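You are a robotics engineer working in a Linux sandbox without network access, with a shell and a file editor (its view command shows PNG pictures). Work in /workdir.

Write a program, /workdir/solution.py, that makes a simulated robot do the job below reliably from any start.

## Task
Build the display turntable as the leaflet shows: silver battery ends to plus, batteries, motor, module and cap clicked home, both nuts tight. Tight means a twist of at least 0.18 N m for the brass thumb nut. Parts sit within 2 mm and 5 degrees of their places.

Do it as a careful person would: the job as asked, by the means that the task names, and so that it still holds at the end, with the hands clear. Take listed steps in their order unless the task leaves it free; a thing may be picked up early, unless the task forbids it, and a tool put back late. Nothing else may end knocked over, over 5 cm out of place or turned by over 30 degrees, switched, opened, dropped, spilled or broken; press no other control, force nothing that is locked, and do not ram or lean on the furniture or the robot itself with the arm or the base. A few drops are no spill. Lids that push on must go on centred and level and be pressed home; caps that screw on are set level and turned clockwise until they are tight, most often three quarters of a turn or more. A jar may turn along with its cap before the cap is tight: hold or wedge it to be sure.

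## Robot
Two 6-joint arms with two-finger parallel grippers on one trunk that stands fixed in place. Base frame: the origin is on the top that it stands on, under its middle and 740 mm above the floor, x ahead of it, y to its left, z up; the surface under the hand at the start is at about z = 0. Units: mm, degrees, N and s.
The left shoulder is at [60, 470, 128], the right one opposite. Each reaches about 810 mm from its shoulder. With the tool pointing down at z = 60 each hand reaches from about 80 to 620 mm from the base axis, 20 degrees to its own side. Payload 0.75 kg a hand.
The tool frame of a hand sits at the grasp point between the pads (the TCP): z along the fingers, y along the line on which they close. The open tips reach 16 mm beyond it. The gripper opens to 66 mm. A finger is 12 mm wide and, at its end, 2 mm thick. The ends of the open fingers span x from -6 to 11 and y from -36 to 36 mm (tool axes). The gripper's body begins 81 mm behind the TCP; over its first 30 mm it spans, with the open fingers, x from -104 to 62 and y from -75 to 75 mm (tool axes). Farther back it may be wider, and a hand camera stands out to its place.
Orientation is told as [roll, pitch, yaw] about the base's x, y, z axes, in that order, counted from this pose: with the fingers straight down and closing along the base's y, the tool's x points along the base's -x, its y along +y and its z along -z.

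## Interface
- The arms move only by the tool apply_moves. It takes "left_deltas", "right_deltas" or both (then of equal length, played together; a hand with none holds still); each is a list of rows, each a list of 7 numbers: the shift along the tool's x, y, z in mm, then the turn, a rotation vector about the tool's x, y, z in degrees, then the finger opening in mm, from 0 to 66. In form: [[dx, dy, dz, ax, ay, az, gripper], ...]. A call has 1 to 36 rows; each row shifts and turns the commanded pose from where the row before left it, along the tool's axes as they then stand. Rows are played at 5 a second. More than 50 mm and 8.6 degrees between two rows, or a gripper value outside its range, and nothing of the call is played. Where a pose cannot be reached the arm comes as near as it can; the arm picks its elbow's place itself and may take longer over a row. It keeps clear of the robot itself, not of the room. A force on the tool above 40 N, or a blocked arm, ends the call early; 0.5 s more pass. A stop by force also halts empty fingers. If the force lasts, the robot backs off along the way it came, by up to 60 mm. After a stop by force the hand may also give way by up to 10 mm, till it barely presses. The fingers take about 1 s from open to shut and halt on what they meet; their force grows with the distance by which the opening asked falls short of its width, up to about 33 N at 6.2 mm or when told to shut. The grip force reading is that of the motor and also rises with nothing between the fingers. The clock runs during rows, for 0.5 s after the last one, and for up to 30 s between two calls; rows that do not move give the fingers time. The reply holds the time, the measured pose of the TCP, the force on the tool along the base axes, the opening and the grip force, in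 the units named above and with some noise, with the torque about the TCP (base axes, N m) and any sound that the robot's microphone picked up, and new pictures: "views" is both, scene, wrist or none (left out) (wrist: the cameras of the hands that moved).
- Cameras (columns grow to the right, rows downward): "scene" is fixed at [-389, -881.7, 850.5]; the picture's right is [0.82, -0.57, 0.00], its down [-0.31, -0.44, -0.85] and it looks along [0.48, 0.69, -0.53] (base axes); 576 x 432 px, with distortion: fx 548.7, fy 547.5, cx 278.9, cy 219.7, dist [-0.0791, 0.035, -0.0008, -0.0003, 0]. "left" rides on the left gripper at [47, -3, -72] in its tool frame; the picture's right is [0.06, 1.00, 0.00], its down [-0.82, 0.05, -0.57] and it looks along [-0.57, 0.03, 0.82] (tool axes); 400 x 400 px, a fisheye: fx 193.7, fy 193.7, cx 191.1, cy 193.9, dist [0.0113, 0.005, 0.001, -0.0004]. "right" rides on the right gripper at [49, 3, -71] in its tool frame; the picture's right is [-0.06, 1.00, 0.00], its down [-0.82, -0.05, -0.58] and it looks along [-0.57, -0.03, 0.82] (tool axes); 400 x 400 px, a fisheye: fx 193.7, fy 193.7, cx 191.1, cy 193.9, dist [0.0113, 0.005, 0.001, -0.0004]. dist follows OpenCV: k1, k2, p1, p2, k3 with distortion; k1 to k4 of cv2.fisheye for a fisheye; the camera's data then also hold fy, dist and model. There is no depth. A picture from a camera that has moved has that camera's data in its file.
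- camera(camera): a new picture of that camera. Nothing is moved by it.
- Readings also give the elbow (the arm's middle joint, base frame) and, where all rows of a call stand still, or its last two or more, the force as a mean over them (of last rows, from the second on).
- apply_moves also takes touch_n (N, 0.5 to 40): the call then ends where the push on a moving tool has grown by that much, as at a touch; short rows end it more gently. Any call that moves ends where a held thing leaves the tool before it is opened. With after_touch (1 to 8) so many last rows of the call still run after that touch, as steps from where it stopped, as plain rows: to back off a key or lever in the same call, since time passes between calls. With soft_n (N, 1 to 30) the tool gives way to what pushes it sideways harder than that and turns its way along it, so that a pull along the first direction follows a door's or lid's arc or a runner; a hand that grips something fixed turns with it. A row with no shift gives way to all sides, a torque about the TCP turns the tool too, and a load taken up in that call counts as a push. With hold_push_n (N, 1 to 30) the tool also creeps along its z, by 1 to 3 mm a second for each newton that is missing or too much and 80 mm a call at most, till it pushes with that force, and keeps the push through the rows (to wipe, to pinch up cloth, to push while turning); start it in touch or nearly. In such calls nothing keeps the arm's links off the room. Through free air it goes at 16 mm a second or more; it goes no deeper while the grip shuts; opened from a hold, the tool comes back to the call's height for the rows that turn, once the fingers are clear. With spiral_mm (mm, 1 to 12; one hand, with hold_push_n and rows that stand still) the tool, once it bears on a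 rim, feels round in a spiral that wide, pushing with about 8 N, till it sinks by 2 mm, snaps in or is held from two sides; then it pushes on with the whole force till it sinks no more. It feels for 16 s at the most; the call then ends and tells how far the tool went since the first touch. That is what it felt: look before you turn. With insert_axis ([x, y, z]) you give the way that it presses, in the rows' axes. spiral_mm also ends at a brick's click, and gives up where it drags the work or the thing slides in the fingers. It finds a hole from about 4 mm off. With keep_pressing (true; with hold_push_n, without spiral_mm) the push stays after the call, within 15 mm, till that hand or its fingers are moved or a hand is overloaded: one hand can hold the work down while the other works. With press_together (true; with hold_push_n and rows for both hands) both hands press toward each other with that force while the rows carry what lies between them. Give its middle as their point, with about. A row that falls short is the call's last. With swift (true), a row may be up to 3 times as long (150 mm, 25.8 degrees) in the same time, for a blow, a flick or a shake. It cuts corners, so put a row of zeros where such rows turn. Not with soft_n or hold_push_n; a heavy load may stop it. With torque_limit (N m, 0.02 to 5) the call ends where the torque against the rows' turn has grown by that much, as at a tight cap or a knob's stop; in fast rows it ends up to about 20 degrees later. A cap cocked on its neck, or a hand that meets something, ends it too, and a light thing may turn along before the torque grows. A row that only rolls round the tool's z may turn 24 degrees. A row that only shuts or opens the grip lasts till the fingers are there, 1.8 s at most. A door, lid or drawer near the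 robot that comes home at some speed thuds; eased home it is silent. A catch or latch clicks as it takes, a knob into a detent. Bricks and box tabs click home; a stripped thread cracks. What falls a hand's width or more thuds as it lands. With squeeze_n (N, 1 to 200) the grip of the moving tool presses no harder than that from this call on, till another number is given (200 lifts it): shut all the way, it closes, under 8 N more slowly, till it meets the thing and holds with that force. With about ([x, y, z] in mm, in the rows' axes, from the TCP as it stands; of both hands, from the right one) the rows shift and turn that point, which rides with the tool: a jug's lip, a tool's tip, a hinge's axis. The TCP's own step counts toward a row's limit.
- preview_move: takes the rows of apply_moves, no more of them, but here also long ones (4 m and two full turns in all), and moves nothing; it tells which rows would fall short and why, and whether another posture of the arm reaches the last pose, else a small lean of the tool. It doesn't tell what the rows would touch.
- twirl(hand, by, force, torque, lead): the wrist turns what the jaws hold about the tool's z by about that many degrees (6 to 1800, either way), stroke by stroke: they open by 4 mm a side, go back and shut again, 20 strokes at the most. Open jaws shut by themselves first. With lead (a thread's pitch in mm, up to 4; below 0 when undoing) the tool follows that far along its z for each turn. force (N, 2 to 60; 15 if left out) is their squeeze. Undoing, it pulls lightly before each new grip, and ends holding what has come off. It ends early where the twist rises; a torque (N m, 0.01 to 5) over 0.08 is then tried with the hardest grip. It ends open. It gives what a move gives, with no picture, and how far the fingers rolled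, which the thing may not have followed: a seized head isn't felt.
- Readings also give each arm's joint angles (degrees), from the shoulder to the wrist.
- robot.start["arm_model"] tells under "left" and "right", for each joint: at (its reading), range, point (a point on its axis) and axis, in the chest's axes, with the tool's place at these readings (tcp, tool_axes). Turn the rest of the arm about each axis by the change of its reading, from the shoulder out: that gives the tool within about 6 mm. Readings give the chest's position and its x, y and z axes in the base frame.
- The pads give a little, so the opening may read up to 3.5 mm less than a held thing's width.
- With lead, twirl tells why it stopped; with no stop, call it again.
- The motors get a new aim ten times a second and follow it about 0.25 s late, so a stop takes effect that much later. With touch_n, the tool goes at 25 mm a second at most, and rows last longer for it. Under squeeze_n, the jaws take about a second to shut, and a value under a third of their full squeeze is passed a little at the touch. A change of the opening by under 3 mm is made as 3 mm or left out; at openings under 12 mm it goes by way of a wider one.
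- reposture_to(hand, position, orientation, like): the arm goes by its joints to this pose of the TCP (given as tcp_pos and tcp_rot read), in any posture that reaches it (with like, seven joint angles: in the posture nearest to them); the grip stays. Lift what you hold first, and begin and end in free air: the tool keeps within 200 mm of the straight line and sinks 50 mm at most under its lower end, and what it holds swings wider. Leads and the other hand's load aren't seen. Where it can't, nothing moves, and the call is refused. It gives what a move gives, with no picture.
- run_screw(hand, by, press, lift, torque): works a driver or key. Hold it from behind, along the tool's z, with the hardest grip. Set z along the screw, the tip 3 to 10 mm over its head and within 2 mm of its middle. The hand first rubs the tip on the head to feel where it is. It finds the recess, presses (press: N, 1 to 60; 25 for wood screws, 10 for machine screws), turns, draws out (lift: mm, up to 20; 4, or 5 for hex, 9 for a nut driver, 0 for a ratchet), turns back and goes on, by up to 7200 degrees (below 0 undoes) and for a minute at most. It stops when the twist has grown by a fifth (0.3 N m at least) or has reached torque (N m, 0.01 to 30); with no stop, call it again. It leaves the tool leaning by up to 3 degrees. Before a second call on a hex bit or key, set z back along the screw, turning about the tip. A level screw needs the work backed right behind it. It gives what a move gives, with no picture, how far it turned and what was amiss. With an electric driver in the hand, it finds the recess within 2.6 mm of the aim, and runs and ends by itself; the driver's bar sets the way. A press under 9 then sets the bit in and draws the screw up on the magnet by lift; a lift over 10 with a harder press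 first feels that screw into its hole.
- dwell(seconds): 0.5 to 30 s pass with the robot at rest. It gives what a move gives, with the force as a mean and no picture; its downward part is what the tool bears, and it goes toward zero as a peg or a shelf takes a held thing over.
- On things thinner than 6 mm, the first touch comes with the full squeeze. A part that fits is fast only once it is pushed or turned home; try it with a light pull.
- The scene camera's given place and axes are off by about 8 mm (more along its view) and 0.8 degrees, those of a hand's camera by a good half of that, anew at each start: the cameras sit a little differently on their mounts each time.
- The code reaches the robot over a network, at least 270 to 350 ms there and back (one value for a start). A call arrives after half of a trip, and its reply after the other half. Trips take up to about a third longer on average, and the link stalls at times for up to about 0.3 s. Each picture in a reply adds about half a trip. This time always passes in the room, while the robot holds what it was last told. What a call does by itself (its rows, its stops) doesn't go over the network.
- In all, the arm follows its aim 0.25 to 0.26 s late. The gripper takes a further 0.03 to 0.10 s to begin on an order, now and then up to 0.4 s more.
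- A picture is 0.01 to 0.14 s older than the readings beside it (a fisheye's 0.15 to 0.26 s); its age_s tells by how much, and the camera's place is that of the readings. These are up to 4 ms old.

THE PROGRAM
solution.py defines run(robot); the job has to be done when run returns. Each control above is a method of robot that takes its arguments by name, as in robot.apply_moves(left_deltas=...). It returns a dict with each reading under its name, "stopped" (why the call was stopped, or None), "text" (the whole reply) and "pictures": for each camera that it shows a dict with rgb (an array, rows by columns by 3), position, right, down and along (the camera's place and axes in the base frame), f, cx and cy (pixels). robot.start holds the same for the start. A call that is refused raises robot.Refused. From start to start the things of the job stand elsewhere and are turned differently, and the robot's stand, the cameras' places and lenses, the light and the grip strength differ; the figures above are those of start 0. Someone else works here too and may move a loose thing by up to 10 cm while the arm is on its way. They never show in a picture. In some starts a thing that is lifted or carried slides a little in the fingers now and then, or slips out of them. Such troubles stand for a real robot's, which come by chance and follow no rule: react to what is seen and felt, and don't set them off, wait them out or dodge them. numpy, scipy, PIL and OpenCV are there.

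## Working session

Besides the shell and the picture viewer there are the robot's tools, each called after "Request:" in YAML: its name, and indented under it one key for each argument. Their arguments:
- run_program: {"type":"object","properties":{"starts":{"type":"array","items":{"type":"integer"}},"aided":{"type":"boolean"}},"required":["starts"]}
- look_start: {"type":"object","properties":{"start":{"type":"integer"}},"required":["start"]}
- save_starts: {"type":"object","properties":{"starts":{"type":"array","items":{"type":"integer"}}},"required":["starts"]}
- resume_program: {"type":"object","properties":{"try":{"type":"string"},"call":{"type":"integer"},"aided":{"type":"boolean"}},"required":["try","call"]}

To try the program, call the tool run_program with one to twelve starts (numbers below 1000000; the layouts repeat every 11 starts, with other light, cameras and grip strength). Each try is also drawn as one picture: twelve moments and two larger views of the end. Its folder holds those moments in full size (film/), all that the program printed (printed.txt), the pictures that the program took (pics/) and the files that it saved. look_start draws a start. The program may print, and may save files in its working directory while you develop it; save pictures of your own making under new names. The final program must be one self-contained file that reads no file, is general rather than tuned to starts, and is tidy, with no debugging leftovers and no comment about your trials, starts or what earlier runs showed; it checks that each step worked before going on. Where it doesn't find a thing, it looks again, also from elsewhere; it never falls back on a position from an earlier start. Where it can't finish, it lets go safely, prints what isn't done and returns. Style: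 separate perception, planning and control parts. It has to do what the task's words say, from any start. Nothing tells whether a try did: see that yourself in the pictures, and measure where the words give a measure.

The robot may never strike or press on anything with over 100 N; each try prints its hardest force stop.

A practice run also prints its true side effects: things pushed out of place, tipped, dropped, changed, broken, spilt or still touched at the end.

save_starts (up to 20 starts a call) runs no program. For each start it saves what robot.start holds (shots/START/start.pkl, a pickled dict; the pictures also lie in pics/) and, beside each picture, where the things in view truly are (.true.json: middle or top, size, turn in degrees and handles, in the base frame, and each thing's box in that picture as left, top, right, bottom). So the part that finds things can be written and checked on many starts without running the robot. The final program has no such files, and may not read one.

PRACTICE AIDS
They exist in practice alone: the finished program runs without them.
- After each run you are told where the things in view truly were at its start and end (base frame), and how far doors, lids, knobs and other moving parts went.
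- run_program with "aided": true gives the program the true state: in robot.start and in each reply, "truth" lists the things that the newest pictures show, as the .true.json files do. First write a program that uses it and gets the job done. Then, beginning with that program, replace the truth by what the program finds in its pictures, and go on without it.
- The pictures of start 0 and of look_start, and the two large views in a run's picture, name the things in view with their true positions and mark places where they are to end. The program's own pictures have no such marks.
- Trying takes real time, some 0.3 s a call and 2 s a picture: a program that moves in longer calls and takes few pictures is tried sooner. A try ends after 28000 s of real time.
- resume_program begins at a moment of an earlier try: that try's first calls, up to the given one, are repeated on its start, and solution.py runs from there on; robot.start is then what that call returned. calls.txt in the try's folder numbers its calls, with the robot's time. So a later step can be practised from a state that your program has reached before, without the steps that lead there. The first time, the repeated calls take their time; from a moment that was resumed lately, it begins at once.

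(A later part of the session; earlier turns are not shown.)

```bash
cd /workdir && cat src/30_perception.py src/35_finding.py
```

```text
# =====================================================================================
# Perception
# =====================================================================================

# Hues as log(red / green) + i log(blue / green), counted from the mat's; with the least
# share of its full hue at which a paint is taken for itself.
GREY, WOOD = 0.09 - 0.09j, 0.29 - 0.42j
HUES = {"green": (-0.43 - 0.44j, 0.25), "teal": (-0.7 - 0.04j, 0.22), "blue": (-0.29 + 0.44j, 0.3),
        "red": (1.0 - 0.18j, 0.3), "yellow": (0.3 - 1.1j, 0.55)}


def camera_pose(shot):
    axes = np.array([shot["right"], shot["down"], shot["along"]], float).T
    return pose(Rotation.from_matrix(axes).as_matrix(), shot["position"])


class Picture:
    """A picture of a hand's fisheye camera, with where the hand was."""

    def __init__(self, shot, joints, opening, calibration):
        self.rgb = np.asarray(shot["rgb"])
        self.focal = np.array([shot["f"], shot.get("fy", shot["f"])])
        self.middle = np.array([shot["cx"], shot["cy"]])
        self.bend = np.r_[np.asarray(shot["dist"], float)[3::-1], 1.0]
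        self.joints, self.fingers, self._slopes = joints, Fingers(opening), {}
        self.calibration = calibration
        self.locate(calibration)

    def locate(self, calibration):
        self.hand = calibration.hand(self.joints)
        self.camera = self.hand @ calibration.mount
        self.eye = self.camera[:3, 3]

    def pixels(self, points):
        """Pixels of points that are given in the camera's frame."""
        radius = np.hypot(points[..., 0], points[..., 1])
        angle = np.arctan2(radius, points[..., 2])
        scale = angle * np.polyval(self.bend, angle ** 2) / np.maximum(radius, 1e-9)
        return self.middle + self.focal * points[..., :2] * scale[..., None]

    def project(self, points):
        return self.pixels(carry(inverse(self.camera), points))

    def rays(self, pixels):
        flat = (np.asarray(pixels, float) - self.middle) / self.focal
        bent = angle = np.linalg.norm(flat, axis=-1, keepdims=True)
        for _ in range(5):
            angle = bent / np.polyval(self.bend, angle ** 2)
        rays = np.concatenate([unit(flat) * np.sin(angle), np.cos(angle)], -1)
        return rays @ self.camera[:3, :3].T

    def at_height(self, pixels, height):
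        rays = self.rays(pixels)
        return self.eye + rays * (height - self.eye[2]) / np.minimum(rays[..., 2:], -1e-3)

    def in_frame(self, pixels):
        size = np.array(self.rgb.shape[1::-1])
        inside = ((pixels > 3) & (pixels < size - 4)).all(-1) & (pixels[..., 1] < 0.85 * size[1])
        return inside & (np.linalg.norm(pixels - self.middle, axis=-1) < 200)

    @cached_property
    def clear(self):
        """One where the picture shows the scene, and not the fingers or the lens's rim."""
        grid = np.stack(np.meshgrid(np.arange(1, 400, 4), np.arange(1, 400, 4)), -1) + 0.5
        far = self.eye + 500 * self.rays(grid.reshape(-1, 2))
        back = inverse(self.hand)
        hidden = self.fingers.hides(carry(back, self.eye), carry(back, far), 4.0)
        clear = self.in_frame(grid) & ~hidden.reshape(grid.shape[:2])
        return cv2.resize(np.uint8(clear), self.rgb.shape[1::-1], interpolation=cv2.INTER_NEAREST)

    def plan(self, centre, size, height, scale):
        """A grid on a level plane, with rows along x, and its pixels."""
        axes = [centre[k] + (np.arange(int(size[k] / scale)) + 0.5) * scale - size[k] / 2
                for k in range(2)]
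        points = np.stack([*np.meshgrid(*axes, indexing="ij"),
                           np.full((len(axes[0]), len(axes[1])), float(height))], -1)
        return points, np.float32(self.project(points))

    def paint(self, name, pixels):
        """How much these pixels, given in rows, look like a paint: from 0 to 1."""
        rgb = cv2.remap(self.rgb, np.float32(pixels), None, cv2.INTER_LINEAR).astype(np.float32)
        tone = np.log(rgb + 4) - np.float32(self.calibration.mat_tone)
        hue = (tone[..., 0] - tone[..., 1]) + 1j * (tone[..., 2] - tone[..., 1])
        if name in HUES:
            full, least = HUES[name]
            share = (hue - GREY) / (full - GREY)
            return ramp(share.real, least, least + 0.15) * ramp(abs(np.angle(share)), 0.52, 0.32)
        share = hue / WOOD
        grey = ramp(share.real, 0.07, 0.18) * ramp(share.real, 0.8, 0.5) * ramp(abs(share.imag), 0.3, 0.18)
        if name == "black":
            return grey * ramp(tone.mean(-1), 0.0, -0.3) * ramp(share.imag, -0.03, 0.05)
        return np.maximum(grey * ramp(tone.mean(-1), -1.0, -0.65), ramp(rgb.min(-1), 215, 240))

    def shows(self, pixels):
        return cv2.remap(self.clear, np.float32(pixels), None, cv2.INTER_NEAREST) > 0

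    def slopes(self, blur):
        """Gradients of the linear light, and the gain that turns them into grey levels."""
        if blur not in self._slopes:
            light = cv2.GaussianBlur((self.rgb.astype(np.float32) / 255) ** 2.2, (0, 0), blur)
            level = cv2.GaussianBlur(light, (0, 0), 1.0).mean(2) + 0.005
            self._slopes[blur] = (cv2.Scharr(light, -1, 1, 0) / 32, cv2.Scharr(light, -1, 0, 1) / 32,
                                  255 / 2.2 * level ** (1 / 2.2 - 1) * np.hypot(1, blur - 0.5))
        return self._slopes[blur]

    def edges_near(self, pixels, normals, reach, blur):
        """For each pixel, how far along its normal an edge lies, and how sure that is."""
        steps = np.arange(-int(5 * max(reach, 1)), int(5 * max(reach, 1)) + 1) * 0.5
        line = np.float32(pixels[:, None] + steps[:, None] * normals[:, None])
        dx, dy, gain = (cv2.remap(layer, line, None, cv2.INTER_CUBIC) for layer in self.slopes(blur))
        nx, ny = np.float32(normals[:, None, :1]), np.float32(normals[:, None, 1:])
        across = np.linalg.norm(dx * nx + dy * ny, axis=2)
        along = np.linalg.norm(dy * nx - dx * ny, axis=2)
        before, here, after = across[:, :-2], across[:, 1:-1], across[:, 2:]
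        peak = (here > before) & (here >= after)
        place = steps[1:-1] + peak * 0.25 * (before - after) / np.minimum(
            before - 2 * here + after, -1e-9)
        strength = np.maximum(((across - 1.5 * along) * gain)[:, 1:-1] - 2, 0)
        weight = peak * strength / (strength + 6) * np.exp(-0.5 * (place / reach) ** 2)
        total = weight.sum(1)
        return (weight * place).sum(1) / (total + 1e-9), total / (total + 0.2)


@dataclass
class Fit:
    """A shape's pose as found in pictures."""
    pose: np.ndarray
    score: float
    information: np.ndarray
    points: int


def visible_contour(shape, frame, picture, hiders):
    """The edge points of a shape at that pose which the picture can show."""
    contour = shape.contour(carry(inverse(frame), picture.eye))
    points = carry(frame, contour[0])
    seen = picture.in_frame(picture.project(points))
    if not isinstance(shape, Fingers):
        for hider, place in [(picture.fingers, picture.hand), *hiders]:
            back = inverse(place)
            seen[seen] = ~hider.hides(carry(back, picture.eye), carry(back, points[seen]), 1.2)
    return [column[seen] for column in contour]


def edge_equations(contour, frame, picture, reach, grain=0.0):
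    """Offsets of the picture's edges from the contour, their weights and their Jacobian.

    Its columns are the pose's six-vector, and a swelling of the outline by light and shade.
    """
    points, tangents, outward = contour[:3]
    to_camera = inverse(picture.camera) @ frame
    local = carry(to_camera, points)
    pixels = picture.pixels(local)
    slopes = np.stack([picture.pixels(local + 0.1 * axis) - pixels
                       for axis in to_camera[:3, :3].T], -1) * 10
    along = unit(np.einsum("nij,nj->ni", slopes, tangents))
    normals = np.c_[-along[:, 1], along[:, 0]]
    blur = max(0.5, round(2 * grain * picture.focal[0] / length(local.mean(0))) / 2)
    offsets, weights = picture.edges_near(pixels, normals, reach, blur)
    pull = np.einsum("ni,nij->nj", normals, slopes)
    swell = np.linalg.norm(pull, axis=1) * np.sign((pull * outward).sum(1))
    return offsets, weights, np.c_[pull, np.cross(points, pull) * RAD, swell]


def fit_shape(shape, guess, pictures, spread, reaches=(3, 2, 1.4, 1, 0.8), hiders=(), start=None,
              pivot=None):
    """Moves a shape from a guess onto the edges in the pictures.

    `spread` is how far the guess may be off, along and about its own axes or those of a pivot.
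    """
    frame = guess if start is None else start
    offset = np.eye(4) if pivot is None else inverse(pivot) @ guess
    to_pivot = np.kron(np.eye(2), offset[:3, :3])
    to_pivot[:3, 3:] = np.cross(offset[:3, 3], offset[:3, :3].T).T * RAD
    prior = to_pivot.T / np.square(spread, dtype=float) @ to_pivot
    information, found = np.zeros((6, 6)), np.zeros(0)
    for reach in reaches:
        contours = [(visible_contour(shape, frame, p, hiders), p) for p in pictures]
        contours = [(contour, p) for contour, p in contours if len(contour[0]) > 5]
        if not contours:
            return Fit(frame, 0.0, np.zeros((6, 6)), 0)
        for _ in range(2):
            offsets, found, jacobian = map(np.concatenate, zip(
                *(edge_equations(contour, frame, p, reach, shape.grain) for contour, p in contours)))
            weighted = jacobian.T * found / max(reach, 1) ** 2
            normal = weighted @ jacobian
            weighted = weighted[:6] - np.outer(normal[6, :6], weighted[6]) / (normal[6, 6] + shape.swell ** -2)
            information = weighted @ jacobian[:, :6]
            back = np.kron(np.eye(2), frame[:3, :3].T @ guess[:3, :3])
            step = np.linalg.solve(information + back @ prior @ back.T,
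                                   weighted @ offsets - back @ prior @ gap(guess, frame))
            frame = frame @ nudge(step)
    return Fit(frame, float(found.mean()), information, len(found))


def chassis_guesses(picture):
    """Rough poses of the chassis: a dark deck in a pale surround, with a teal socket."""
    scale = 2.5
    points, pixels = picture.plan((350, 20), (560, 760), DECK, scale)
    rgb, clear = cv2.remap(picture.rgb, pixels, None, cv2.INTER_LINEAR), picture.shows(pixels)
    if clear.sum() < 2000:
        return []
    tone = np.log(rgb.astype(np.float32) + 8)
    bright = tone.mean(2)
    dark = np.clip((np.percentile(bright[clear], 70) - 0.22 - bright) / 0.15, -1, 1) * clear
    teal = tone[..., 1] - tone[..., 0]
    teal = cv2.GaussianBlur(np.clip((teal - cv2.medianBlur(np.uint8(np.clip(
        teal * 100 + 128, 0, 255)), 15) / np.float32(100) + 1.28) / 0.15, 0, 1) * clear, (0, 0), 3)
    grid = np.stack(np.meshgrid(*[(np.arange(121) - 60) * scale] * 2, indexing="ij"), -1)
    guesses = []
    for yaw in range(0, 360, 8):
        local = grid @ turn(Z * yaw)[:2, :2]
        beyond = (abs(local) - (75, 95)).max(-1)
        deck = np.float32((beyond < 0) & (beyond > -35)) - ((beyond > 0) & (beyond < 25))
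        socket = np.float32((abs(local - (53, 19.5)) < (12, 18)).all(-1))
        score = (cv2.filter2D(np.float32(dark), -1, deck / abs(deck).sum())
                 + 2 * cv2.filter2D(np.float32(teal), -1, socket / socket.sum()))
        best = np.unravel_index(score.argmax(), score.shape)
        guesses.append((score[best], shift(*points[best][:2], 0) @ spin(yaw)))
    return [guess for _, guess in sorted(guesses, key=lambda item: -item[0])[:4]]


def search_chassis(picture, guesses):
    """The best fit of the chassis from rough guesses, or None."""
    fits = []
    for guess in guesses:
        for step in ((0, 0), (8, 0), (-8, 0), (0, 8), (0, -8)):
            fits.append(fit_shape(CHASSIS, guess @ shift(*step, 0), [picture], (30, 30, 10, 4, 4, 8),
                                  (7, 5, 4, 3, 2, 1.4, 1, 0.8)))
            if fits[-1].score > 0.62 and fits[-1].points > 250:
                return fits[-1]
    best = max(fits, key=lambda fit: fit.score * (fit.points > 250), default=None)
    return best if best and best.score > 0.5 and best.points > 250 else None


def commonest_tone(tones):
    hues = tones - tones.mean(1, keepdims=True)
    usual = np.median(hues, 0)
    for spread in (0.1, 0.05, 0.03, 0.03):
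        weights = np.exp(-0.5 * np.square((hues - usual) / spread).sum(1)) + 1e-12
        usual = weights @ hues / weights.sum()
    return weights @ tones / weights.sum()


class Calibration:
    """What an arm's readings are off by, learnt from pictures of the chassis and the fingers.

    The unknowns are the six joints' zeros, the camera's seat, and the chassis's x, y and yaw.
    """

    SPREAD = np.array([0.01, 1.0, 1.0, 3, 3, 3, 4, 4, 4, 0.4, 0.4, 0.4, 1e3, 1e3, 1e2])

    def __init__(self, chain, mount):
        self.chain, self.given_mount = chain, mount
        self.chassis_views, self.finger_views, self.mat_samples = [], [], []
        self.mat_tone = None
        self.adopt(np.zeros(15))

    def adopt(self, values):
        self.values = values
        self.zeros = values[:6]
        self.mount = self.given_mount @ nudge(values[6:12])
        self.chassis = shift(values[12], values[13], 0) @ spin(values[14])

    def hand(self, joints):
        return self.chain.forward(joints + self.zeros)

    @staticmethod
    def _whitener(fit, noise):
        """Weights for a fit's six-vector, given noise that the picture knows nothing of."""
        cover = np.linalg.inv(fit.information + 1e-6 * np.eye(6)) + np.diag(np.square(noise))
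        return np.linalg.cholesky(np.linalg.inv(cover)).T

    def add_chassis(self, picture, fit):
        if not self.chassis_views:
            self.adopt(np.r_[self.values[:12], fit.pose[:2, 3], heading(fit.pose[:3, 0])])
        self.chassis_views.append((picture.joints, inverse(picture.camera) @ fit.pose,
                                   self._whitener(fit, [0.2] * 3 + [0.06] * 3)))
        grid = itertools.product(np.linspace(-140, 140, 29), np.linspace(-300, 300, 61), [BOARD_TOP])
        around = [point for point in grid if abs(point[0]) > 90 or abs(point[1]) > 110]
        pixels = np.float32(picture.project(carry(fit.pose, around))[None])
        colours = cv2.remap(picture.rgb, pixels, None, cv2.INTER_LINEAR)[picture.shows(pixels)]
        self.mat_samples.append(np.log(colours + 4.0))
        self.mat_tone = commonest_tone(np.vstack(self.mat_samples))

    def add_fingers(self, picture, fit):
        self.finger_views.append((inverse(picture.camera) @ fit.pose,
                                  self._whitener(fit, [0.3] * 3 + [0.3] * 3)))

    def solve(self):
        def residuals(values):
            self.adopt(values)
            parts = [values / self.SPREAD]
            for joints, seen, weights in self.chassis_views:
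                parts.append(weights @ gap(self.hand(joints) @ self.mount @ seen, self.chassis))
            for seen, weights in self.finger_views:
                parts.append(weights @ gap(self.mount @ seen, np.eye(4)))
            return np.concatenate(parts)

        values = self.values
        for round_ in range(4):
            errors = residuals(values)
            slopes = np.stack([residuals(values + 1e-3 * way) - errors
                               for way in np.eye(len(values))], 1) / 1e-3
            weights = np.ones(len(errors))
            for _ in range(4 if round_ else 1):
                step = -np.linalg.solve(slopes.T * weights @ slopes, slopes.T * weights @ errors)
                weights[len(values):] = 1 / (1 + ((errors + slopes @ step)[len(values):] / 3) ** 2)
            values = values + step
        self.adopt(values)


def find_fingers(picture):
    """Where the fingers truly are before the camera, or None."""
    starts = [picture.hand @ shift(x, y, 0) for x in (0, 4, -4) for y in (0, 4, -4)]
    fits = [fit_shape(picture.fingers, picture.hand, [picture], (5, 5, 5, 0.5, 0.5, 0.5),
                      (6, 4, 3, 2, 1.4, 1), start=start) for start in starts]
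    best = max(fits, key=lambda fit: fit.score)
    return best if best.score > 0.5 else None
# Large parts first, since they explain what would pass for small ones; look-alikes together.
SEARCH_ORDER = [(PLATTER,), (RED,), (BLUE,), (PLATE,), (WHITE,), (BATTERY,), (MODULE,),
                (YELLOW, NUT, MOTOR), (CAP, BALL)]
CLOSE_RANGE = 115.0


@dataclass
class Blob:
    """A patch of paint in a picture."""
    picture: Picture
    point: np.ndarray
    strength: float

    def at_height(self, height):
        eye = self.picture.eye
        return eye + (self.point - eye) * (height - eye[2]) / (self.point[2] - eye[2])

    def shows_any(self, things):
        """Whether the line of sight to the blob meets one of these things."""
        line = self.at_height(np.arange(-4.0, self.picture.eye[2], 2)[:, None])
        return any(shape.distance(carry(inverse(frame), line)).min() < 3 for shape, frame in things)


def find_blobs(picture, kind, height=16.0):
    """Patches of the paint and the size that a kind of part has."""
    above = picture.eye[2] - height
    scale = max(above / 170, kind.patch / 9)
    points, pixels = picture.plan(picture.eye, [2.6 * above] * 2, height, scale)
    paint = picture.paint(kind.paint, pixels) * picture.shows(pixels)
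    radius = kind.patch / scale
    inner = cv2.GaussianBlur(np.float32(paint), (0, 0), 0.5 * radius)
    around = [cv2.warpAffine(inner, np.c_[np.eye(2), 1.8 * radius * way[:2]], inner.shape[::-1])
              for way in circle(8)]
    strength = inner - np.max([a + b for a, b in zip(around[:4], around[4:])], 0) / 2
    peaks = (inner == cv2.dilate(inner, np.ones((2 * int(radius) + 1,) * 2))) & (strength > 0.25)
    return [Blob(picture, point, float(value)) for point, value in zip(points[peaks], strength[peaks])]


def likeness(kind, frame, picture):
    """How well the picture shows a kind's paints where they would be: up to 1."""
    value = 1.0
    for paint, points in kind.spots.items():
        pixels = picture.project(carry(frame, points))[None]
        shown = picture.shows(pixels)
        share = picture.paint(paint, pixels)[shown].mean() if shown.any() else 0.25
        value *= 0.4 + 0.6 * min(share / 0.65, 1)
    return value


def doubt(kind, across, along, tilt, yaw):
    """The spread for a fit of a kind of part; turns that do not show get none."""
    return (across, across, along, 0.01 if kind in (BATTERY, BALL) else tilt,
            0.01 if kind is BALL else tilt, 0.01 if kind.symmetry == 24 else yaw)


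def rest_poses(workplace, kind, blob, tumbled):
    """Poses in which a part may lie if that blob is its patch, each with how unsure it is.

    A part stands upright, leans on the mat's edge or, if it has tumbled, lies on its side.
    """
    patch = kind.patch_middle
    yaws = [0] if kind.is_round else range(0, 360, 24)

    def resting(rotation, floor):
        lowest = (kind.shape.skin @ rotation[2]).min() if rotation[2, 2] < 1 else 0
        return pose(rotation, blob.at_height(floor - lowest + rotation[2] @ patch) - rotation @ patch)

    local = carry(inverse(workplace.mat), blob.point)[:2]
    beyond = abs(local) - BOARD_SIZE / 2
    floors = [floor for floor, sign in ((BOARD_TOP, 1), (0.0, -1)) if sign * beyond.max() < 14]
    if tumbled:
        return [(resting(turn(Z * yaw) @ turn(Y * 90), floor), (4, 4, 4, 10, 1, 0.01))
                for floor in floors for yaw in range(0, 360, 30)]
    poses = [(resting(turn(Z * yaw), floor), doubt(kind, 4, 1.5, 0.3, 12))
             for floor in floors for yaw in yaws]
    for axis in (0, 1):
        if -10 < beyond[axis] < kind.radius + 10 and beyond[1 - axis] < kind.radius and kind is not BALL:
            hinge = np.cross(Z, workplace.mat[:3, axis] * np.sign(local[axis]))
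            steepest = min(np.arcsin(min(BOARD_TOP / (0.85 * kind.radius), 1)) / RAD, 52)
            for tilt in np.arange(steepest, 0.4 * steepest, -13):
                poses += [(resting(turn(hinge * tilt) @ turn(Z * yaw), 0.0), doubt(kind, 4, 2, 7, 12))
                          for yaw in yaws]
    return poses


def recognise(workplace, kind, blob, pictures, tumbled=False):
    """The part of that kind whose pose best explains a blob."""
    poses = rest_poses(workplace, kind, blob, tumbled)
    looks = [likeness(kind, guess, blob.picture) for guess, _ in poses]
    pixel = length(blob.point - blob.picture.eye) / blob.picture.focal[0]
    reaches = np.clip(np.array([4, 3, 2, 1.4, 1, 0.8]) * np.clip(kind.patch / 12 / pixel, 0.4, 1.6), 0.8, 7)
    parts = []
    for (guess, spread), look in zip(poses, looks):
        if look > max(looks) - 0.25 or kind.is_round:
            fit = fit_shape(kind.shape, guess, pictures, spread, reaches)
            score = fit.score * max(likeness(kind, fit.pose, picture) for picture in pictures)
            score *= ramp(blob.strength, -0.1, 0.55) * (1 if tilt_of(guess) < 1 else 0.93)
            parts.append(Part(kind, fit.pose, score))
    return max(parts, key=lambda part: part.score)


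def sight(workplace, kind, pictures, known, spot):
    """Parts of one kind that pictures seem to show, apart from the known things."""
    blobs = [blob for picture in pictures for blob in find_blobs(picture, kind)
             if workplace.could_lie_at(blob.point)
             and (spot is None or length((blob.point - spot)[:2]) < CLOSE_RANGE)]
    blobs.sort(key=lambda blob: -blob.strength / length(blob.point - blob.picture.eye))
    tried, parts = [], []
    for blob in blobs:
        again = sum(length(blob.point - point) < kind.patch + 6 for point in tried)
        if again < 2 and len(tried) < (20 if kind is BALL else 10) and not blob.shows_any(known):
            tried.append(blob.point)
            views = [blob.picture] if spot is None else pictures
            parts.append(recognise(workplace, kind, blob, views))
            if parts[-1].score < 0.6 and kind is CAP:
                parts.append(recognise(workplace, kind, blob, views, tumbled=True))
    return [part for part in parts if part.score > kind.least_score]


def take_stock(workplace, pictures, kinds, spot=None):
    """The loose parts of these kinds that pictures show.

    Pictures that one arm took of one spot are used together; else each is judged by itself.
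    """
    found, unjudged = [], list(SEARCH_ORDER)
    for group in SEARCH_ORDER:
        unjudged.remove(group)
        if set(group) & set(kinds):
            later = [kind for other in unjudged if set(other) & set(kinds) for kind in other]
            others = [part for part in workplace.loose if part.kind not in (*group, *later)]
            known = workplace.assembly() + workplace.furniture() + [
                (part.kind.shape, part.pose) for part in others + found]
            parts = [part for kind in group if workplace.needed(kind)
                     for part in sight(workplace, kind, pictures, known, spot)]
            for part in sorted(parts, key=lambda part: -part.score):
                if not any(part.overlaps(other) for other in found if other.kind in group):
                    found.append(part)
    return found


def track(part, picture):
    """A part's pose in a newer picture, or None if it is no longer there."""
    fit = fit_shape(part.kind.shape, part.pose, [picture], doubt(part.kind, 2.5, 0.4, 0.6, 5))
    score = fit.score * likeness(part.kind, fit.pose, picture)
    log("  track", gap(part.pose, fit.pose), fit.score, score, fit.points)
    return fit.pose if score > 0.3 and length(gap(part.pose, fit.pose)[:3]) < 4 else None


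def squared_up(kind, held):
    """A part's pose in the hand once the closing jaws have brought it into line."""
    closing = held[1, :3]
    across = unit(closing * (Y if kind.grip_turns == 2 else X + Y))
    rotation = held[:3, :3] @ turn_between(across, closing)
    middle = carry(inverse(held), Fingers.PAD) * Z
    return pose(rotation, carry(held, middle) * (X + Z) - rotation @ middle)


def find_in_hand(kind, held, picture):
    """How a part sits between the jaws, where it may have slid and swung."""
    guess, pads = picture.hand @ held, picture.hand @ shift(*Fingers.PAD)
    firm = fit_shape(kind.shape, guess, [picture], (0.6, 0.3, 0.5, 0.5, 1, 1), (2, 1.4, 1, 0.8), pivot=pads)
    starts = [picture.hand @ shift(x, 0, z) @ held for x, z in ((0, 0), (4, 0), (-4, 0), (0, 5))]
    slid = max((fit_shape(kind.shape, guess, [picture], (4, 0.4, 4, 1, 10, 3), (4, 3, 2, 1.4, 1, 0.8),
                          start=start, pivot=pads) for start in starts), key=lambda fit: fit.score)
    log("  inhand", *(f"{gap(pads, f.pose @ inverse(guess) @ pads)} {f.score:.2f}" for f in (firm, slid)), firm.points)
    best = slid if slid.score > firm.score + 0.06 else firm
    return inverse(picture.hand) @ best.pose


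def refit_chassis(workplace, pictures, hiders=()):
    """The chassis's pose in newer pictures, or None if they do not show it about where it was."""
    fit = fit_shape(CHASSIS, workplace.chassis, pictures, (2, 2, 0.3, 0.1, 0.1, 1),
                    hiders=[*workplace.assembly()[1:], *hiders])
    log("  chassis", gap(workplace.chassis, fit.pose), fit.score, fit.points)
    level = shift(*fit.pose[:3, 3]) @ spin(heading(fit.pose[:3, 0]))
    return level if fit.score > 0.4 and fit.points > 100 else None


def find_in_seat(workplace, kind, seat, pictures):
    """The fit of a part that should be in its seat."""
    place = workplace.chassis @ seat
    fit = fit_shape(kind.shape, place, pictures, doubt(kind, 2, 2, 3, 4), hiders=workplace.assembly())
    log("  seated", gap(place, fit.pose), fit.score, max(likeness(kind, fit.pose, p) for p in pictures), fit.points)
    return fit


def find_square(red_gear, pictures):
    """How the square on the red gear's shaft is turned in the gear's frame."""
    fits = [fit_shape(SQUARE_SHAFT, red_gear @ spin(yaw), pictures, (1, 1, 1, 0.3, 0.3, 10), (2, 1.4, 1, 0.8))
            for yaw in range(0, 90, 15)]
    log("  square", [(round(f.score, 2), round(heading(f.pose[:3, 0]) % 90, 1)) for f in fits])
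    return max(fits, key=lambda fit: fit.score).pose
```

```bash
cd /workdir && cat src/40_planning.py src/50_control.py
```

```text
# =====================================================================================
# Planning
# =====================================================================================

PAD = Fingers.PAD
LEANS = (0, 7, -7, 14, -14, 21, -21, 28, -28, 36, -36, 45, -45, 55, -55)
HAND_BODY = np.array([(x, y, -78.0) for x in np.linspace(-104, 66, 11) for y in np.linspace(-75, 75, 9)]
                     + [(x, y, z) for x in (-104, 80) for y in (-75, 0, 75) for z in (-115, -170)]
                     + [(x, y, -62.0) for x in (35, 50, 65) for y in (-18, 0, 18)])
RELAY_COST = 5.0


@lru_cache
def hand_points(opening):
    """Points on the hand, and the room that each needs."""
    points = np.vstack([Fingers(opening).surface(), HAND_BODY])
    return points, np.clip(1.0 + 0.07 * (Fingers.TIP_Z - points[:, 2]), 1.0, 8.0)


def hand_clearance(workplace, hand, opening, but=None):
    points, room = hand_points(round(opening))
    return float((workplace.distance(carry(hand, points), but) - room).min())


def widest_opening(workplace, hand, kind, margins, but=None):
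    """A part's width with the first of these margins that leaves the fingers clear."""
    openings = [min(kind.width + margin, 66) for margin in margins]
    return next((opening for opening in openings if hand_clearance(workplace, hand, opening, but) > 2.5),
                openings[-1])


def elbow_room(workplace, arm, joints):
    return workplace.from_wall(arm.chain.elbow_corners(joints)).min() - 14


def posture(workplace, arm, hand):
    """The joint angles for a pose, or None if it is out of reach or the elbow has no room."""
    joints = arm.solve(hand)
    return joints if joints is not None and elbow_room(workplace, arm, joints) > 0 else None


def outward(arm, point):
    return unit((point - arm.chain.shoulder) * (X + Y))


def roll_of(arm, hand):
    """How far a hand is turned from the arm's own direction."""
    return wrap(heading(np.cross(hand[:3, 1], Z)) - heading(outward(arm, hand[:3, 3])))


def aimed(arm, point, offset, roll, lean=(0, 0, 0)):
    """The pose of a hand that points down, rolled and leant, with a point at that offset from it."""
    rotation = turn(lean) @ turn(Z * (heading(outward(arm, point)) + roll)) @ POINTING_DOWN
    return pose(rotation, point - rotation @ offset)


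def rest_pose(arm):
    return pose(POINTING_DOWN, arm.chain.shoulder + (280, -30 * np.sign(arm.chain.shoulder[1]), 92))


def viewpoint(workplace, arm, point, offset, roll, lean=(0, 0, 0)):
    """A clear pose that is as near as can be to the aimed one, or None."""
    changes = itertools.product((0, 8, -8, 16, -16, 24, -24, 32, 40), (0, 30, -30), (0, 25, 50))
    for tip, swing, back in sorted(changes, key=lambda c: abs(c[0]) + 0.5 * abs(c[1]) + 0.6 * c[2]):
        hand = aimed(arm, point, offset + back * Z, roll + swing, lean + tip * np.cross(outward(arm, point), Z))
        if (arm.chain.stretch(hand) < 0.97 and hand_clearance(workplace, hand, 66) > 10
                and posture(workplace, arm, hand) is not None):
            return hand
    return None


def survey_points(workplace, stagger):
    """Points of the bench to look at, in rows across the mat."""
    points = []
    for row, y in enumerate(np.arange(-400, 560, 180) + 90 * stagger):
        xs = np.array([-170, -10, 140]) + 45 * stagger
        points += [carry(workplace.mat, (x, y, BOARD_TOP)) for x in xs[::(-1) ** row]
                   if abs(y) > 130 or x < -80]
    return points


def grip_of(kind, yaw, lean):
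    """The hand's pose in a part's frame."""
    height = kind.tips + 7 * abs(np.sin(lean * RAD)) + (Fingers.TIP_Z - PAD[2]) * np.cos(lean * RAD)
    return spin(yaw) @ shift(0, 0, height) @ pitch(lean) @ pose(POINTING_DOWN) @ shift(*-PAD)


def strain(arm, hand):
    """A quick measure of how awkward a pose is for an arm."""
    stretch = arm.chain.stretch(moved(hand, 20 * Z))
    if stretch > 0.988:
        return np.inf
    roll = roll_of(arm, hand)
    return ((max(stretch - 0.92, 0) / 0.04) ** 2 + (angle_between(hand[:3, 2], -Z) / 16) ** 2
            + (roll / 150) ** 2 + (max(abs(roll) - 140, 0) / 15) ** 2)


def crowding(workplace, arm, hand, opening, but=None):
    """A measure of how near the hand comes to other things; infinite if it cannot be there."""
    raised = moved(hand, 15 * Z)
    clearance = hand_clearance(workplace, hand, opening, but)
    if clearance < 0 or posture(workplace, arm, raised) is None or arm.solve(hand) is None:
        return np.inf
    above = hand_clearance(workplace, raised, opening, but)
    return 3 * max(1 - clearance / 2, 0) ** 2 + 6 * max(1 - above / 10, 0) ** 2


def easiest(workplace, arm, hands, opening, but=None):
    """The cost of the best of these poses of the hand, and that pose or None."""
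    best = np.inf, None
    for cost, hand in sorted(((strain(arm, hand), hand) for hand in hands), key=lambda item: item[0]):
        if cost >= best[0]:
            break
        cost += crowding(workplace, arm, hand, opening, but)
        if cost < best[0]:
            best = cost, hand
    return best


def turns_of(target, symmetry):
    return [target @ spin(k * 360 / symmetry) for k in range(symmetry)]


@dataclass
class Carry:
    """A way to take a part somewhere: to its seat or, for another grip, to a stopover."""
    cost: float = np.inf
    grip: np.ndarray = None
    stopover: np.ndarray = None


def plan_carry(workplace, arm, part, target, symmetry, bound=np.inf, but=None):
    """The grip with which an arm best takes a part to a target pose or a symmetric one."""
    kind, best, but = part.kind, Carry(bound), but or part
    yaws = np.arange(kind.grip_turns) * 360 / kind.grip_turns
    options = []
    for lean in LEANS:
        for first in yaws[yaws < 360 / symmetry]:
            grips = [grip_of(kind, yaw, lean) for yaw in yaws[(yaws - first) % (360 / symmetry) == 0]]
            ends = ([part.pose @ grip for grip in grips],
                    [turned @ grips[0] for turned in turns_of(target, symmetry)])
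            least = sum(min(strain(arm, hand) for hand in hands) for hands in ends)
            options.append((least + (lean / 20) ** 2, lean, ends))
    for least, lean, (takes, puts) in sorted(options, key=lambda option: option[0]):
        if least >= best.cost:
            break
        taking, hand = easiest(workplace, arm, takes, kind.width + 9, but)
        if taking < best.cost:
            cost = taking + easiest(workplace, arm, puts, kind.width + 6, but)[0] + (lean / 20) ** 2
            if cost < best.cost:
                best = Carry(cost, inverse(part.pose) @ hand)
    return best if best.grip is not None else Carry()


def free_spots(workplace, part, arms):
    """Level places before the robot with room for a part; those that suit these arms come first."""
    radius, spots = max(part.kind.radius, 16), []
    disc = np.vstack([share * radius * circle(16) for share in (0.3, 0.65, 1)])
    for x, y in itertools.product(np.arange(115, 480, 12), np.arange(-120, 121, 15)):
        floors = workplace.floor((x, y, 0) + (radius + 6) * circle(16))
        spot = np.array([x, y, floors[0]])
        cost = sum(strain(arm, aimed(arm, spot, 20 * Z, 0)) for arm in arms)
        if np.ptp(floors) == 0 and cost < np.inf and workplace.could_lie_at(spot + radius * X):
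            room = workplace.room(spot + disc + 6 * Z, part).min()
            if room > 7:
                spots.append((cost + 3 * (1 - room / 40) ** 2 + (max(170 - x, 0) / 60) ** 2, spot))
    chosen = []
    for _, spot in sorted(spots, key=lambda item: item[0]):
        if all(length(spot - other) > 30 for other in chosen):
            chosen.append(spot)
    return [shift(*spot) for spot in chosen]


def plan_delivery(workplace, arm, arms, part, target):
    """How an arm best starts a part on its way to a target, straight or by way of a stopover."""
    symmetry = part.kind.symmetry
    best = plan_carry(workplace, arm, part, target, symmetry)
    for second in arms:
        for spot in free_spots(workplace, part, {arm, second})[:3] if best.cost > RELAY_COST + 1 else ():
            bound = best.cost - RELAY_COST
            last = plan_carry(workplace, second, Part(part.kind, spot), target, symmetry, bound, part)
            if last.cost < bound:
                first = plan_carry(workplace, arm, part, spot, 24, bound - last.cost)
                if first.cost < np.inf:
                    best = Carry(first.cost + last.cost + RELAY_COST, first.grip, spot)
    return best


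def within_reach(workplace, arm, hand):
    """That pose, or else the nearest one toward or away from the shoulder that the arm can take."""
    away = outward(arm, hand[:3, 3])
    for _ in range(60):
        if arm.chain.stretch(hand) > 0.985:
            hand = moved(hand, -4 * away)
        elif arm.chain.stretch(hand) < 0.75 and posture(workplace, arm, hand) is None:
            hand = moved(hand, 8 * away)
        else:
            break
    return hand


def loaded_clearance(workplace, arm, hand, opening):
    """How clear of everything a hand and what it holds would be at that pose."""
    if arm.load is None:
        return hand_clearance(workplace, hand, opening)
    skin = carry(hand @ arm.held, arm.load.shape.skin)
    return min(hand_clearance(workplace, hand, arm.width), workplace.distance(skin).min())


def plan_travel(workplace, arm, goal, opening):
    """Joint angles along the lowest way to a pose that keeps the hand and its load clear."""
    start = arm.hand
    needed = min(loaded_clearance(workplace, arm, end, opening) for end in (start, goal)) - 1
    best = -np.inf, None
    low, high = sorted((start[2, 3], goal[2, 3]))
    for height in [low, *(high + np.arange(0, 180, 20))]:
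        stops = [within_reach(workplace, arm, moved(end, (height - end[2, 3]) * Z))
                 for end in (start, goal) if height > end[2, 3] + 3] + [goal]
        way = arm.route(stops)
        if way is None:
            continue
        margin = np.inf
        for joints in way:
            hand = arm.calibration.hand(joints)
            aside = min(length((hand - end)[:2, 3]) + length(gap(hand, end)[3:]) for end in (start, goal))
            margin = min(margin, elbow_room(workplace, arm, joints) + 4,
                         loaded_clearance(workplace, arm, hand, opening) - min(needed + 0.5 * aside, 22))
        if margin >= 0:
            return way
        best = max(best, (margin, way), key=lambda item: item[0])
    log("  tight travel", best[0])
    if best[0] < -12:
        raise Trouble(f"the {arm.side} arm finds no clear way to {goal[:3, 3].round()}")
    return best[1]
# =====================================================================================
# Control
# =====================================================================================

class Arm:
    """One arm with its hand. Poses are true ones, as far as the calibration knows them."""

    STIFFNESS = np.array([43.0, 265.0, 227.0, 10.4, 37.0, 10.4]) * RAD  # N m per degree
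    SAG = np.array([0.0, -1.1, -0.45, 0.0, 0.0, 0.0])                   # degrees
    FRICTION = np.array([0.27, 0.62, 0.4, 0.0, 0.0, 0.3])               # degrees

    def __init__(self, robot, side):
        self.robot, self.side = robot, side
        self.chain = Chain(robot.start, side)
        self.joints = np.array(robot.start[side + "_joint angles"], float)[JOINTS]
        self.heard = ""
        self._read(robot.start)
        self.sag = self.SAG.copy()
        self.forget_aim()
        self.load = self.held = None  # the kind of part in the hand, and its pose there
        self.opening = float(np.clip(self.width, 0, 66))
        mount = inverse(self.chain.forward(self.joints)) @ camera_pose(robot.start["pictures"][side])
        self.calibration = Calibration(self.chain, mount)

    # ---- state

    @property
    def hand(self):
        return self.calibration.hand(self.joints)

    def _read(self, reply):
        side = self.side
        rotation = Rotation.from_euler("xyz", reply[side + "_tcp_rot"], degrees=True).as_matrix()
        coarse = np.array(reply[side + "_joint angles"], float)[JOINTS]
        tool = self.chain.base @ pose(rotation @ POINTING_DOWN, reply[side + "_tcp_pos"])
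        fine = self.chain.inverse(tool, coarse)
        self.joints = coarse if fine is None else fine
        self.width = reply[side + "_gripper_width"]
        self.squeeze = reply[side + "_grasp_force"]
        self.force = np.array(reply.get(side + "_mean force") or reply[side + "_force"], float)
        self.torque = np.array(reply[side + "_torque"], float)
        self.reply = reply

    def has_lost_load(self):
        return self.load is not None and self.width < 0.5 * self.load.width

    def picture(self):
        return Picture(self.reply["pictures"][self.side], self.joints, self.width, self.calibration)

    def solve(self, frame, seed=None):
        """The readings at which the hand truly is at that pose, or None if out of reach."""
        joints = self.chain.inverse(frame, None if seed is None else seed + self.calibration.zeros)
        if joints is None:
            return None
        joints = joints - self.calibration.zeros
        low, high = self.chain.limits.T
        return joints if ((joints > low + 3) & (joints < high - 3)).all() else None

    # ---- calls to the robot

    def play(self, aims, opening=None, still=1, look=False, **options):
        """Sends the motors' aim through these joint angles; returns a picture if asked to."""
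        self.opening = self.opening if opening is None else float(np.clip(opening, 0, 66))
        rows, reached = [], []
        here, frame = self.aim, self.chain.forward(self.aim)
        for aim in aims:
            step = gap(frame, self.chain.forward(aim))
            count = int(max(length(step[:3]) / 44, length(step[3:]) / 7.8, abs(aim - here).max() / 7.8)) + 1
            for joints in np.linspace(here, aim, count + 1)[1:]:
                following = self.chain.forward(joints)
                rows.append([*map(float, gap(frame, following)), self.opening])
                reached.append(joints)
                frame = following
            here = np.array(aim)
        rows += [[0.0] * 6 + [self.opening]] * still
        reached += [here] * still
        for first in range(0, len(rows), 36):
            views = "wrist" if look and first + 36 >= len(rows) else "none"
            self.take(self.robot.apply_moves(
                **{self.side + "_deltas": rows[first:first + 36]}, views=views, **options))
            self.aim = reached[:first + 36][-1]
            if self.reply["stopped"] or "short" in self.reply["text"]:
                self.forget_aim()
                raise Stopped(f"the {self.side} arm stopped: {self.reply['stopped'] or 'out of reach'}")
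        return self.picture() if look else None

    def roll(self, angle, rate=23.0, still=1, **options):
        """Turns the last joint alone, by at most `rate` degrees a row; clockwise is positive."""
        count = int(abs(angle) / rate) + 1
        rows = [[0.0] * 5 + [angle / count, self.opening]] * count + [[0.0] * 6 + [self.opening]] * still
        self.take(self.robot.apply_moves(**{self.side + "_deltas": rows}, views="none", **options))
        self.aim = self.aim + angle * self.chain.clockwise
        if self.reply["stopped"]:
            self.forget_aim()

    def take(self, reply):
        self._read(reply)
        self.heard += str(reply.get("heard") or "")

    def reposture(self, joints):
        """Goes to these joint angles in a way that leaves the motors' aim exactly known."""
        tool = inverse(self.chain.base) @ self.chain.forward(joints)
        angles = Rotation.from_matrix(tool[:3, :3] @ POINTING_DOWN).as_euler("xyz", degrees=True)
        self.take(self.robot.reposture_to(
            hand=self.side, position=tool[:3, 3].tolist(), orientation=angles.tolist(),
            like=np.insert(joints, 2, 0.0).tolist()))
        self.aim, self.knows_aim = np.array(joints), True

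    def forget_aim(self):
        """After a stop the motors' aim is only known to be about where the arm is."""
        self.aim, self.knows_aim = self.joints + self.sag, False

    def set_opening(self, opening):
        self.play([], opening, still=2)

    def look(self):
        return self.play([], still=2, look=True)

    def _learn_sag(self, motion):
        """A joint that has just moved freely trails its aim by its friction and its sag."""
        for k in (1, 2):
            if abs(motion[k]) > 0.15:
                seen = self.aim[k] - self.joints[k] - np.sign(motion[k]) * self.FRICTION[k]
                self.sag[k] += 0.5 * (seen - self.sag[k])

    # ---- free moves

    def route(self, stops, stride=28.0):
        """Joint angles along a smooth way round the shoulder through these poses, or None."""
        way = [self.joints]
        for stop in stops:
            start, end = way[-1], self.solve(stop)
            if end is None:
                return None
            ends = [self.calibration.hand(q)[:3, 3] - self.chain.shoulder for q in (start, end)]
            polar = np.array([(length(v[:2]), heading(v) * RAD, v[2]) for v in ends])
            count = int(max(length(ends[1] - ends[0]) / stride, abs(end - start)[3:].max() / 6.5)) + 1
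            for even in np.arange(1, count + 1) / count:
                share = even - 0.6 * np.sin(2 * np.pi * even) / (2 * np.pi) * (count > 3)
                radius, bearing, height = polar[0] + share * (polar[1] - polar[0])
                blend = start + share * (end - start)
                position = self.chain.shoulder + (radius * np.cos(bearing), radius * np.sin(bearing), height)
                joints = self.solve(pose(self.calibration.hand(blend)[:3, :3], position), blend)
                way.append(blend if joints is None else joints)
        return way[1:]

    def follow(self, way, opening=None, look=False):
        return self.play([joints + self.sag for joints in way], opening, 3 if look else 1, look)

    def go(self, goal, opening=None, look=False, stride=28.0):
        way = self.route([goal], stride)
        if way is None:
            raise Trouble(f"the {self.side} arm cannot reach {goal[:3, 3].round()}")
        return self.follow(way, opening, look)

    def rise(self, height, look=False):
        """Lifts the hand straight up, as far as the arm reaches."""
        start, zeros, way = self.hand, self.calibration.zeros, [self.joints]
        for up in np.linspace(0, height, int(height / 8) + 2)[1:]:
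            higher = moved(start, up * Z)
            joints = self.chain.inverse(higher, way[-1] + zeros)
            if joints is None or self.chain.stretch(higher) > 0.993:
                break
            way.append(joints - zeros)
        return self.follow([joints - self.FRICTION * np.sign(way[0] - joints) * (abs(way[0] - joints) > 0.1)
                            for joints in way[1:]], look=look)

    # ---- fine moves

    def step(self, motion, look=False):
        """Turns the joints by small angles, against their friction."""
        before = self.joints
        wanted = before + motion + self.sag + np.sign(motion) * self.FRICTION
        aim = np.where((abs(motion) < 0.05) & (self.FRICTION > 0), self.aim, wanted)
        stuck = (self.FRICTION == 0) & (abs(motion) > 0.1) & (abs(motion) < 0.5)
        kick = aim + stuck * (0.6 * np.sign(motion) - motion)
        picture = self.play([kick, aim], still=2 if look else 1, look=look)
        self._learn_sag(self.joints - before)
        return picture

    def steer(self, goal, point, ahead, by_wrist, look=False):
        """One step toward a pose along its `ahead` vector, bringing a point of the tool into line.

        The wrist's joints move more finely than the arm's, so the last corrections are theirs.
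        """
        jacobian, hand = self.chain.jacobian(self.joints + self.calibration.zeros, point)
        axis = unit(ahead) if length(ahead) > 0 else Z
        aside = carry(goal, point) - carry(hand, point)
        aside -= axis * (aside @ axis)
        twist = turn_of(goal[:3, :3] @ hand[:3, :3].T)
        if not by_wrist:
            return self.step(np.linalg.solve(jacobian, np.r_[ahead + aside, twist]), look)
        motion = np.linalg.solve(jacobian, np.r_[ahead, 0, 0, 0])
        flat = np.eye(3) - np.outer(axis, axis)
        wrist = np.vstack([flat @ jacobian[:3, 3:], axis @ jacobian[3:, 3:]])
        motion[3:] += np.linalg.lstsq(wrist, np.r_[aside, twist @ axis], rcond=None)[0]
        return self.step(motion, look)

    def approach(self, goal, point, axis, distances):
        """Comes toward a pose against an axis, by way of these distances from it."""
        for k, distance in enumerate(distances):
            left = (carry(self.hand, point) - carry(goal, point)) @ axis
            self.steer(goal, point, -axis * max(left - distance, 0.3), by_wrist=k >= 2)

    def settle(self, goal, point):
        """Two steps of all joints that bring the hand, and above all that point of it, to a pose."""
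        for _ in range(2):
            jacobian, hand = self.chain.jacobian(self.joints + self.calibration.zeros, point)
            error = np.r_[carry(goal, point) - carry(hand, point), turn_of(goal[:3, :3] @ hand[:3, :3].T)]
            self.step(np.linalg.solve(jacobian, error))

    def relax(self):
        self.play([self.joints + self.sag])

    def bearing_down(self, force, point):
        """By how much the aim must lead for a point of the tool to push straight down."""
        jacobian = self.chain.jacobian(self.joints + self.calibration.zeros, point)[0]
        return jacobian[2] * -force / (1000 * RAD * self.STIFFNESS)

    def lower(self, goal, point, limit, enough=0.0, stride=2.0):
        """Lets a point of the tool sink toward its place, pushing only if something is in the way.

        The joints are aimed so that the push is straight down and the hand gives way sideways.
        Returns the height that is left.
        """
        start, joints, slack = self.hand, self.joints, self.aim - self.joints
        push, stalled = 0.0, 0
        top = height = (carry(start, point) - carry(goal, point))[2]
        while height > enough and stalled < 2 and "snap" not in self.heard:
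            joints = self.solve(moved(start, (height - stride - top) * Z), joints)
            if joints is None:
                raise Trouble(f"the {self.side} arm cannot lower its hand there")
            self.play([joints + slack + self.bearing_down(push, point)])
            before, height = height, (carry(self.hand, point) - carry(goal, point))[2]
            log('     lower', push, carry(self.hand, point) - carry(goal, point), turn_of(self.hand[:3,:3]@goal[:3,:3].T), self.force, self.heard)
            if before - height > 0.7 * stride:
                push = stalled = 0
            elif before - height < 0.35 * stride:
                stalled += push >= limit
                push = min(push + max(2.5, limit / 5), limit)
        return height
```

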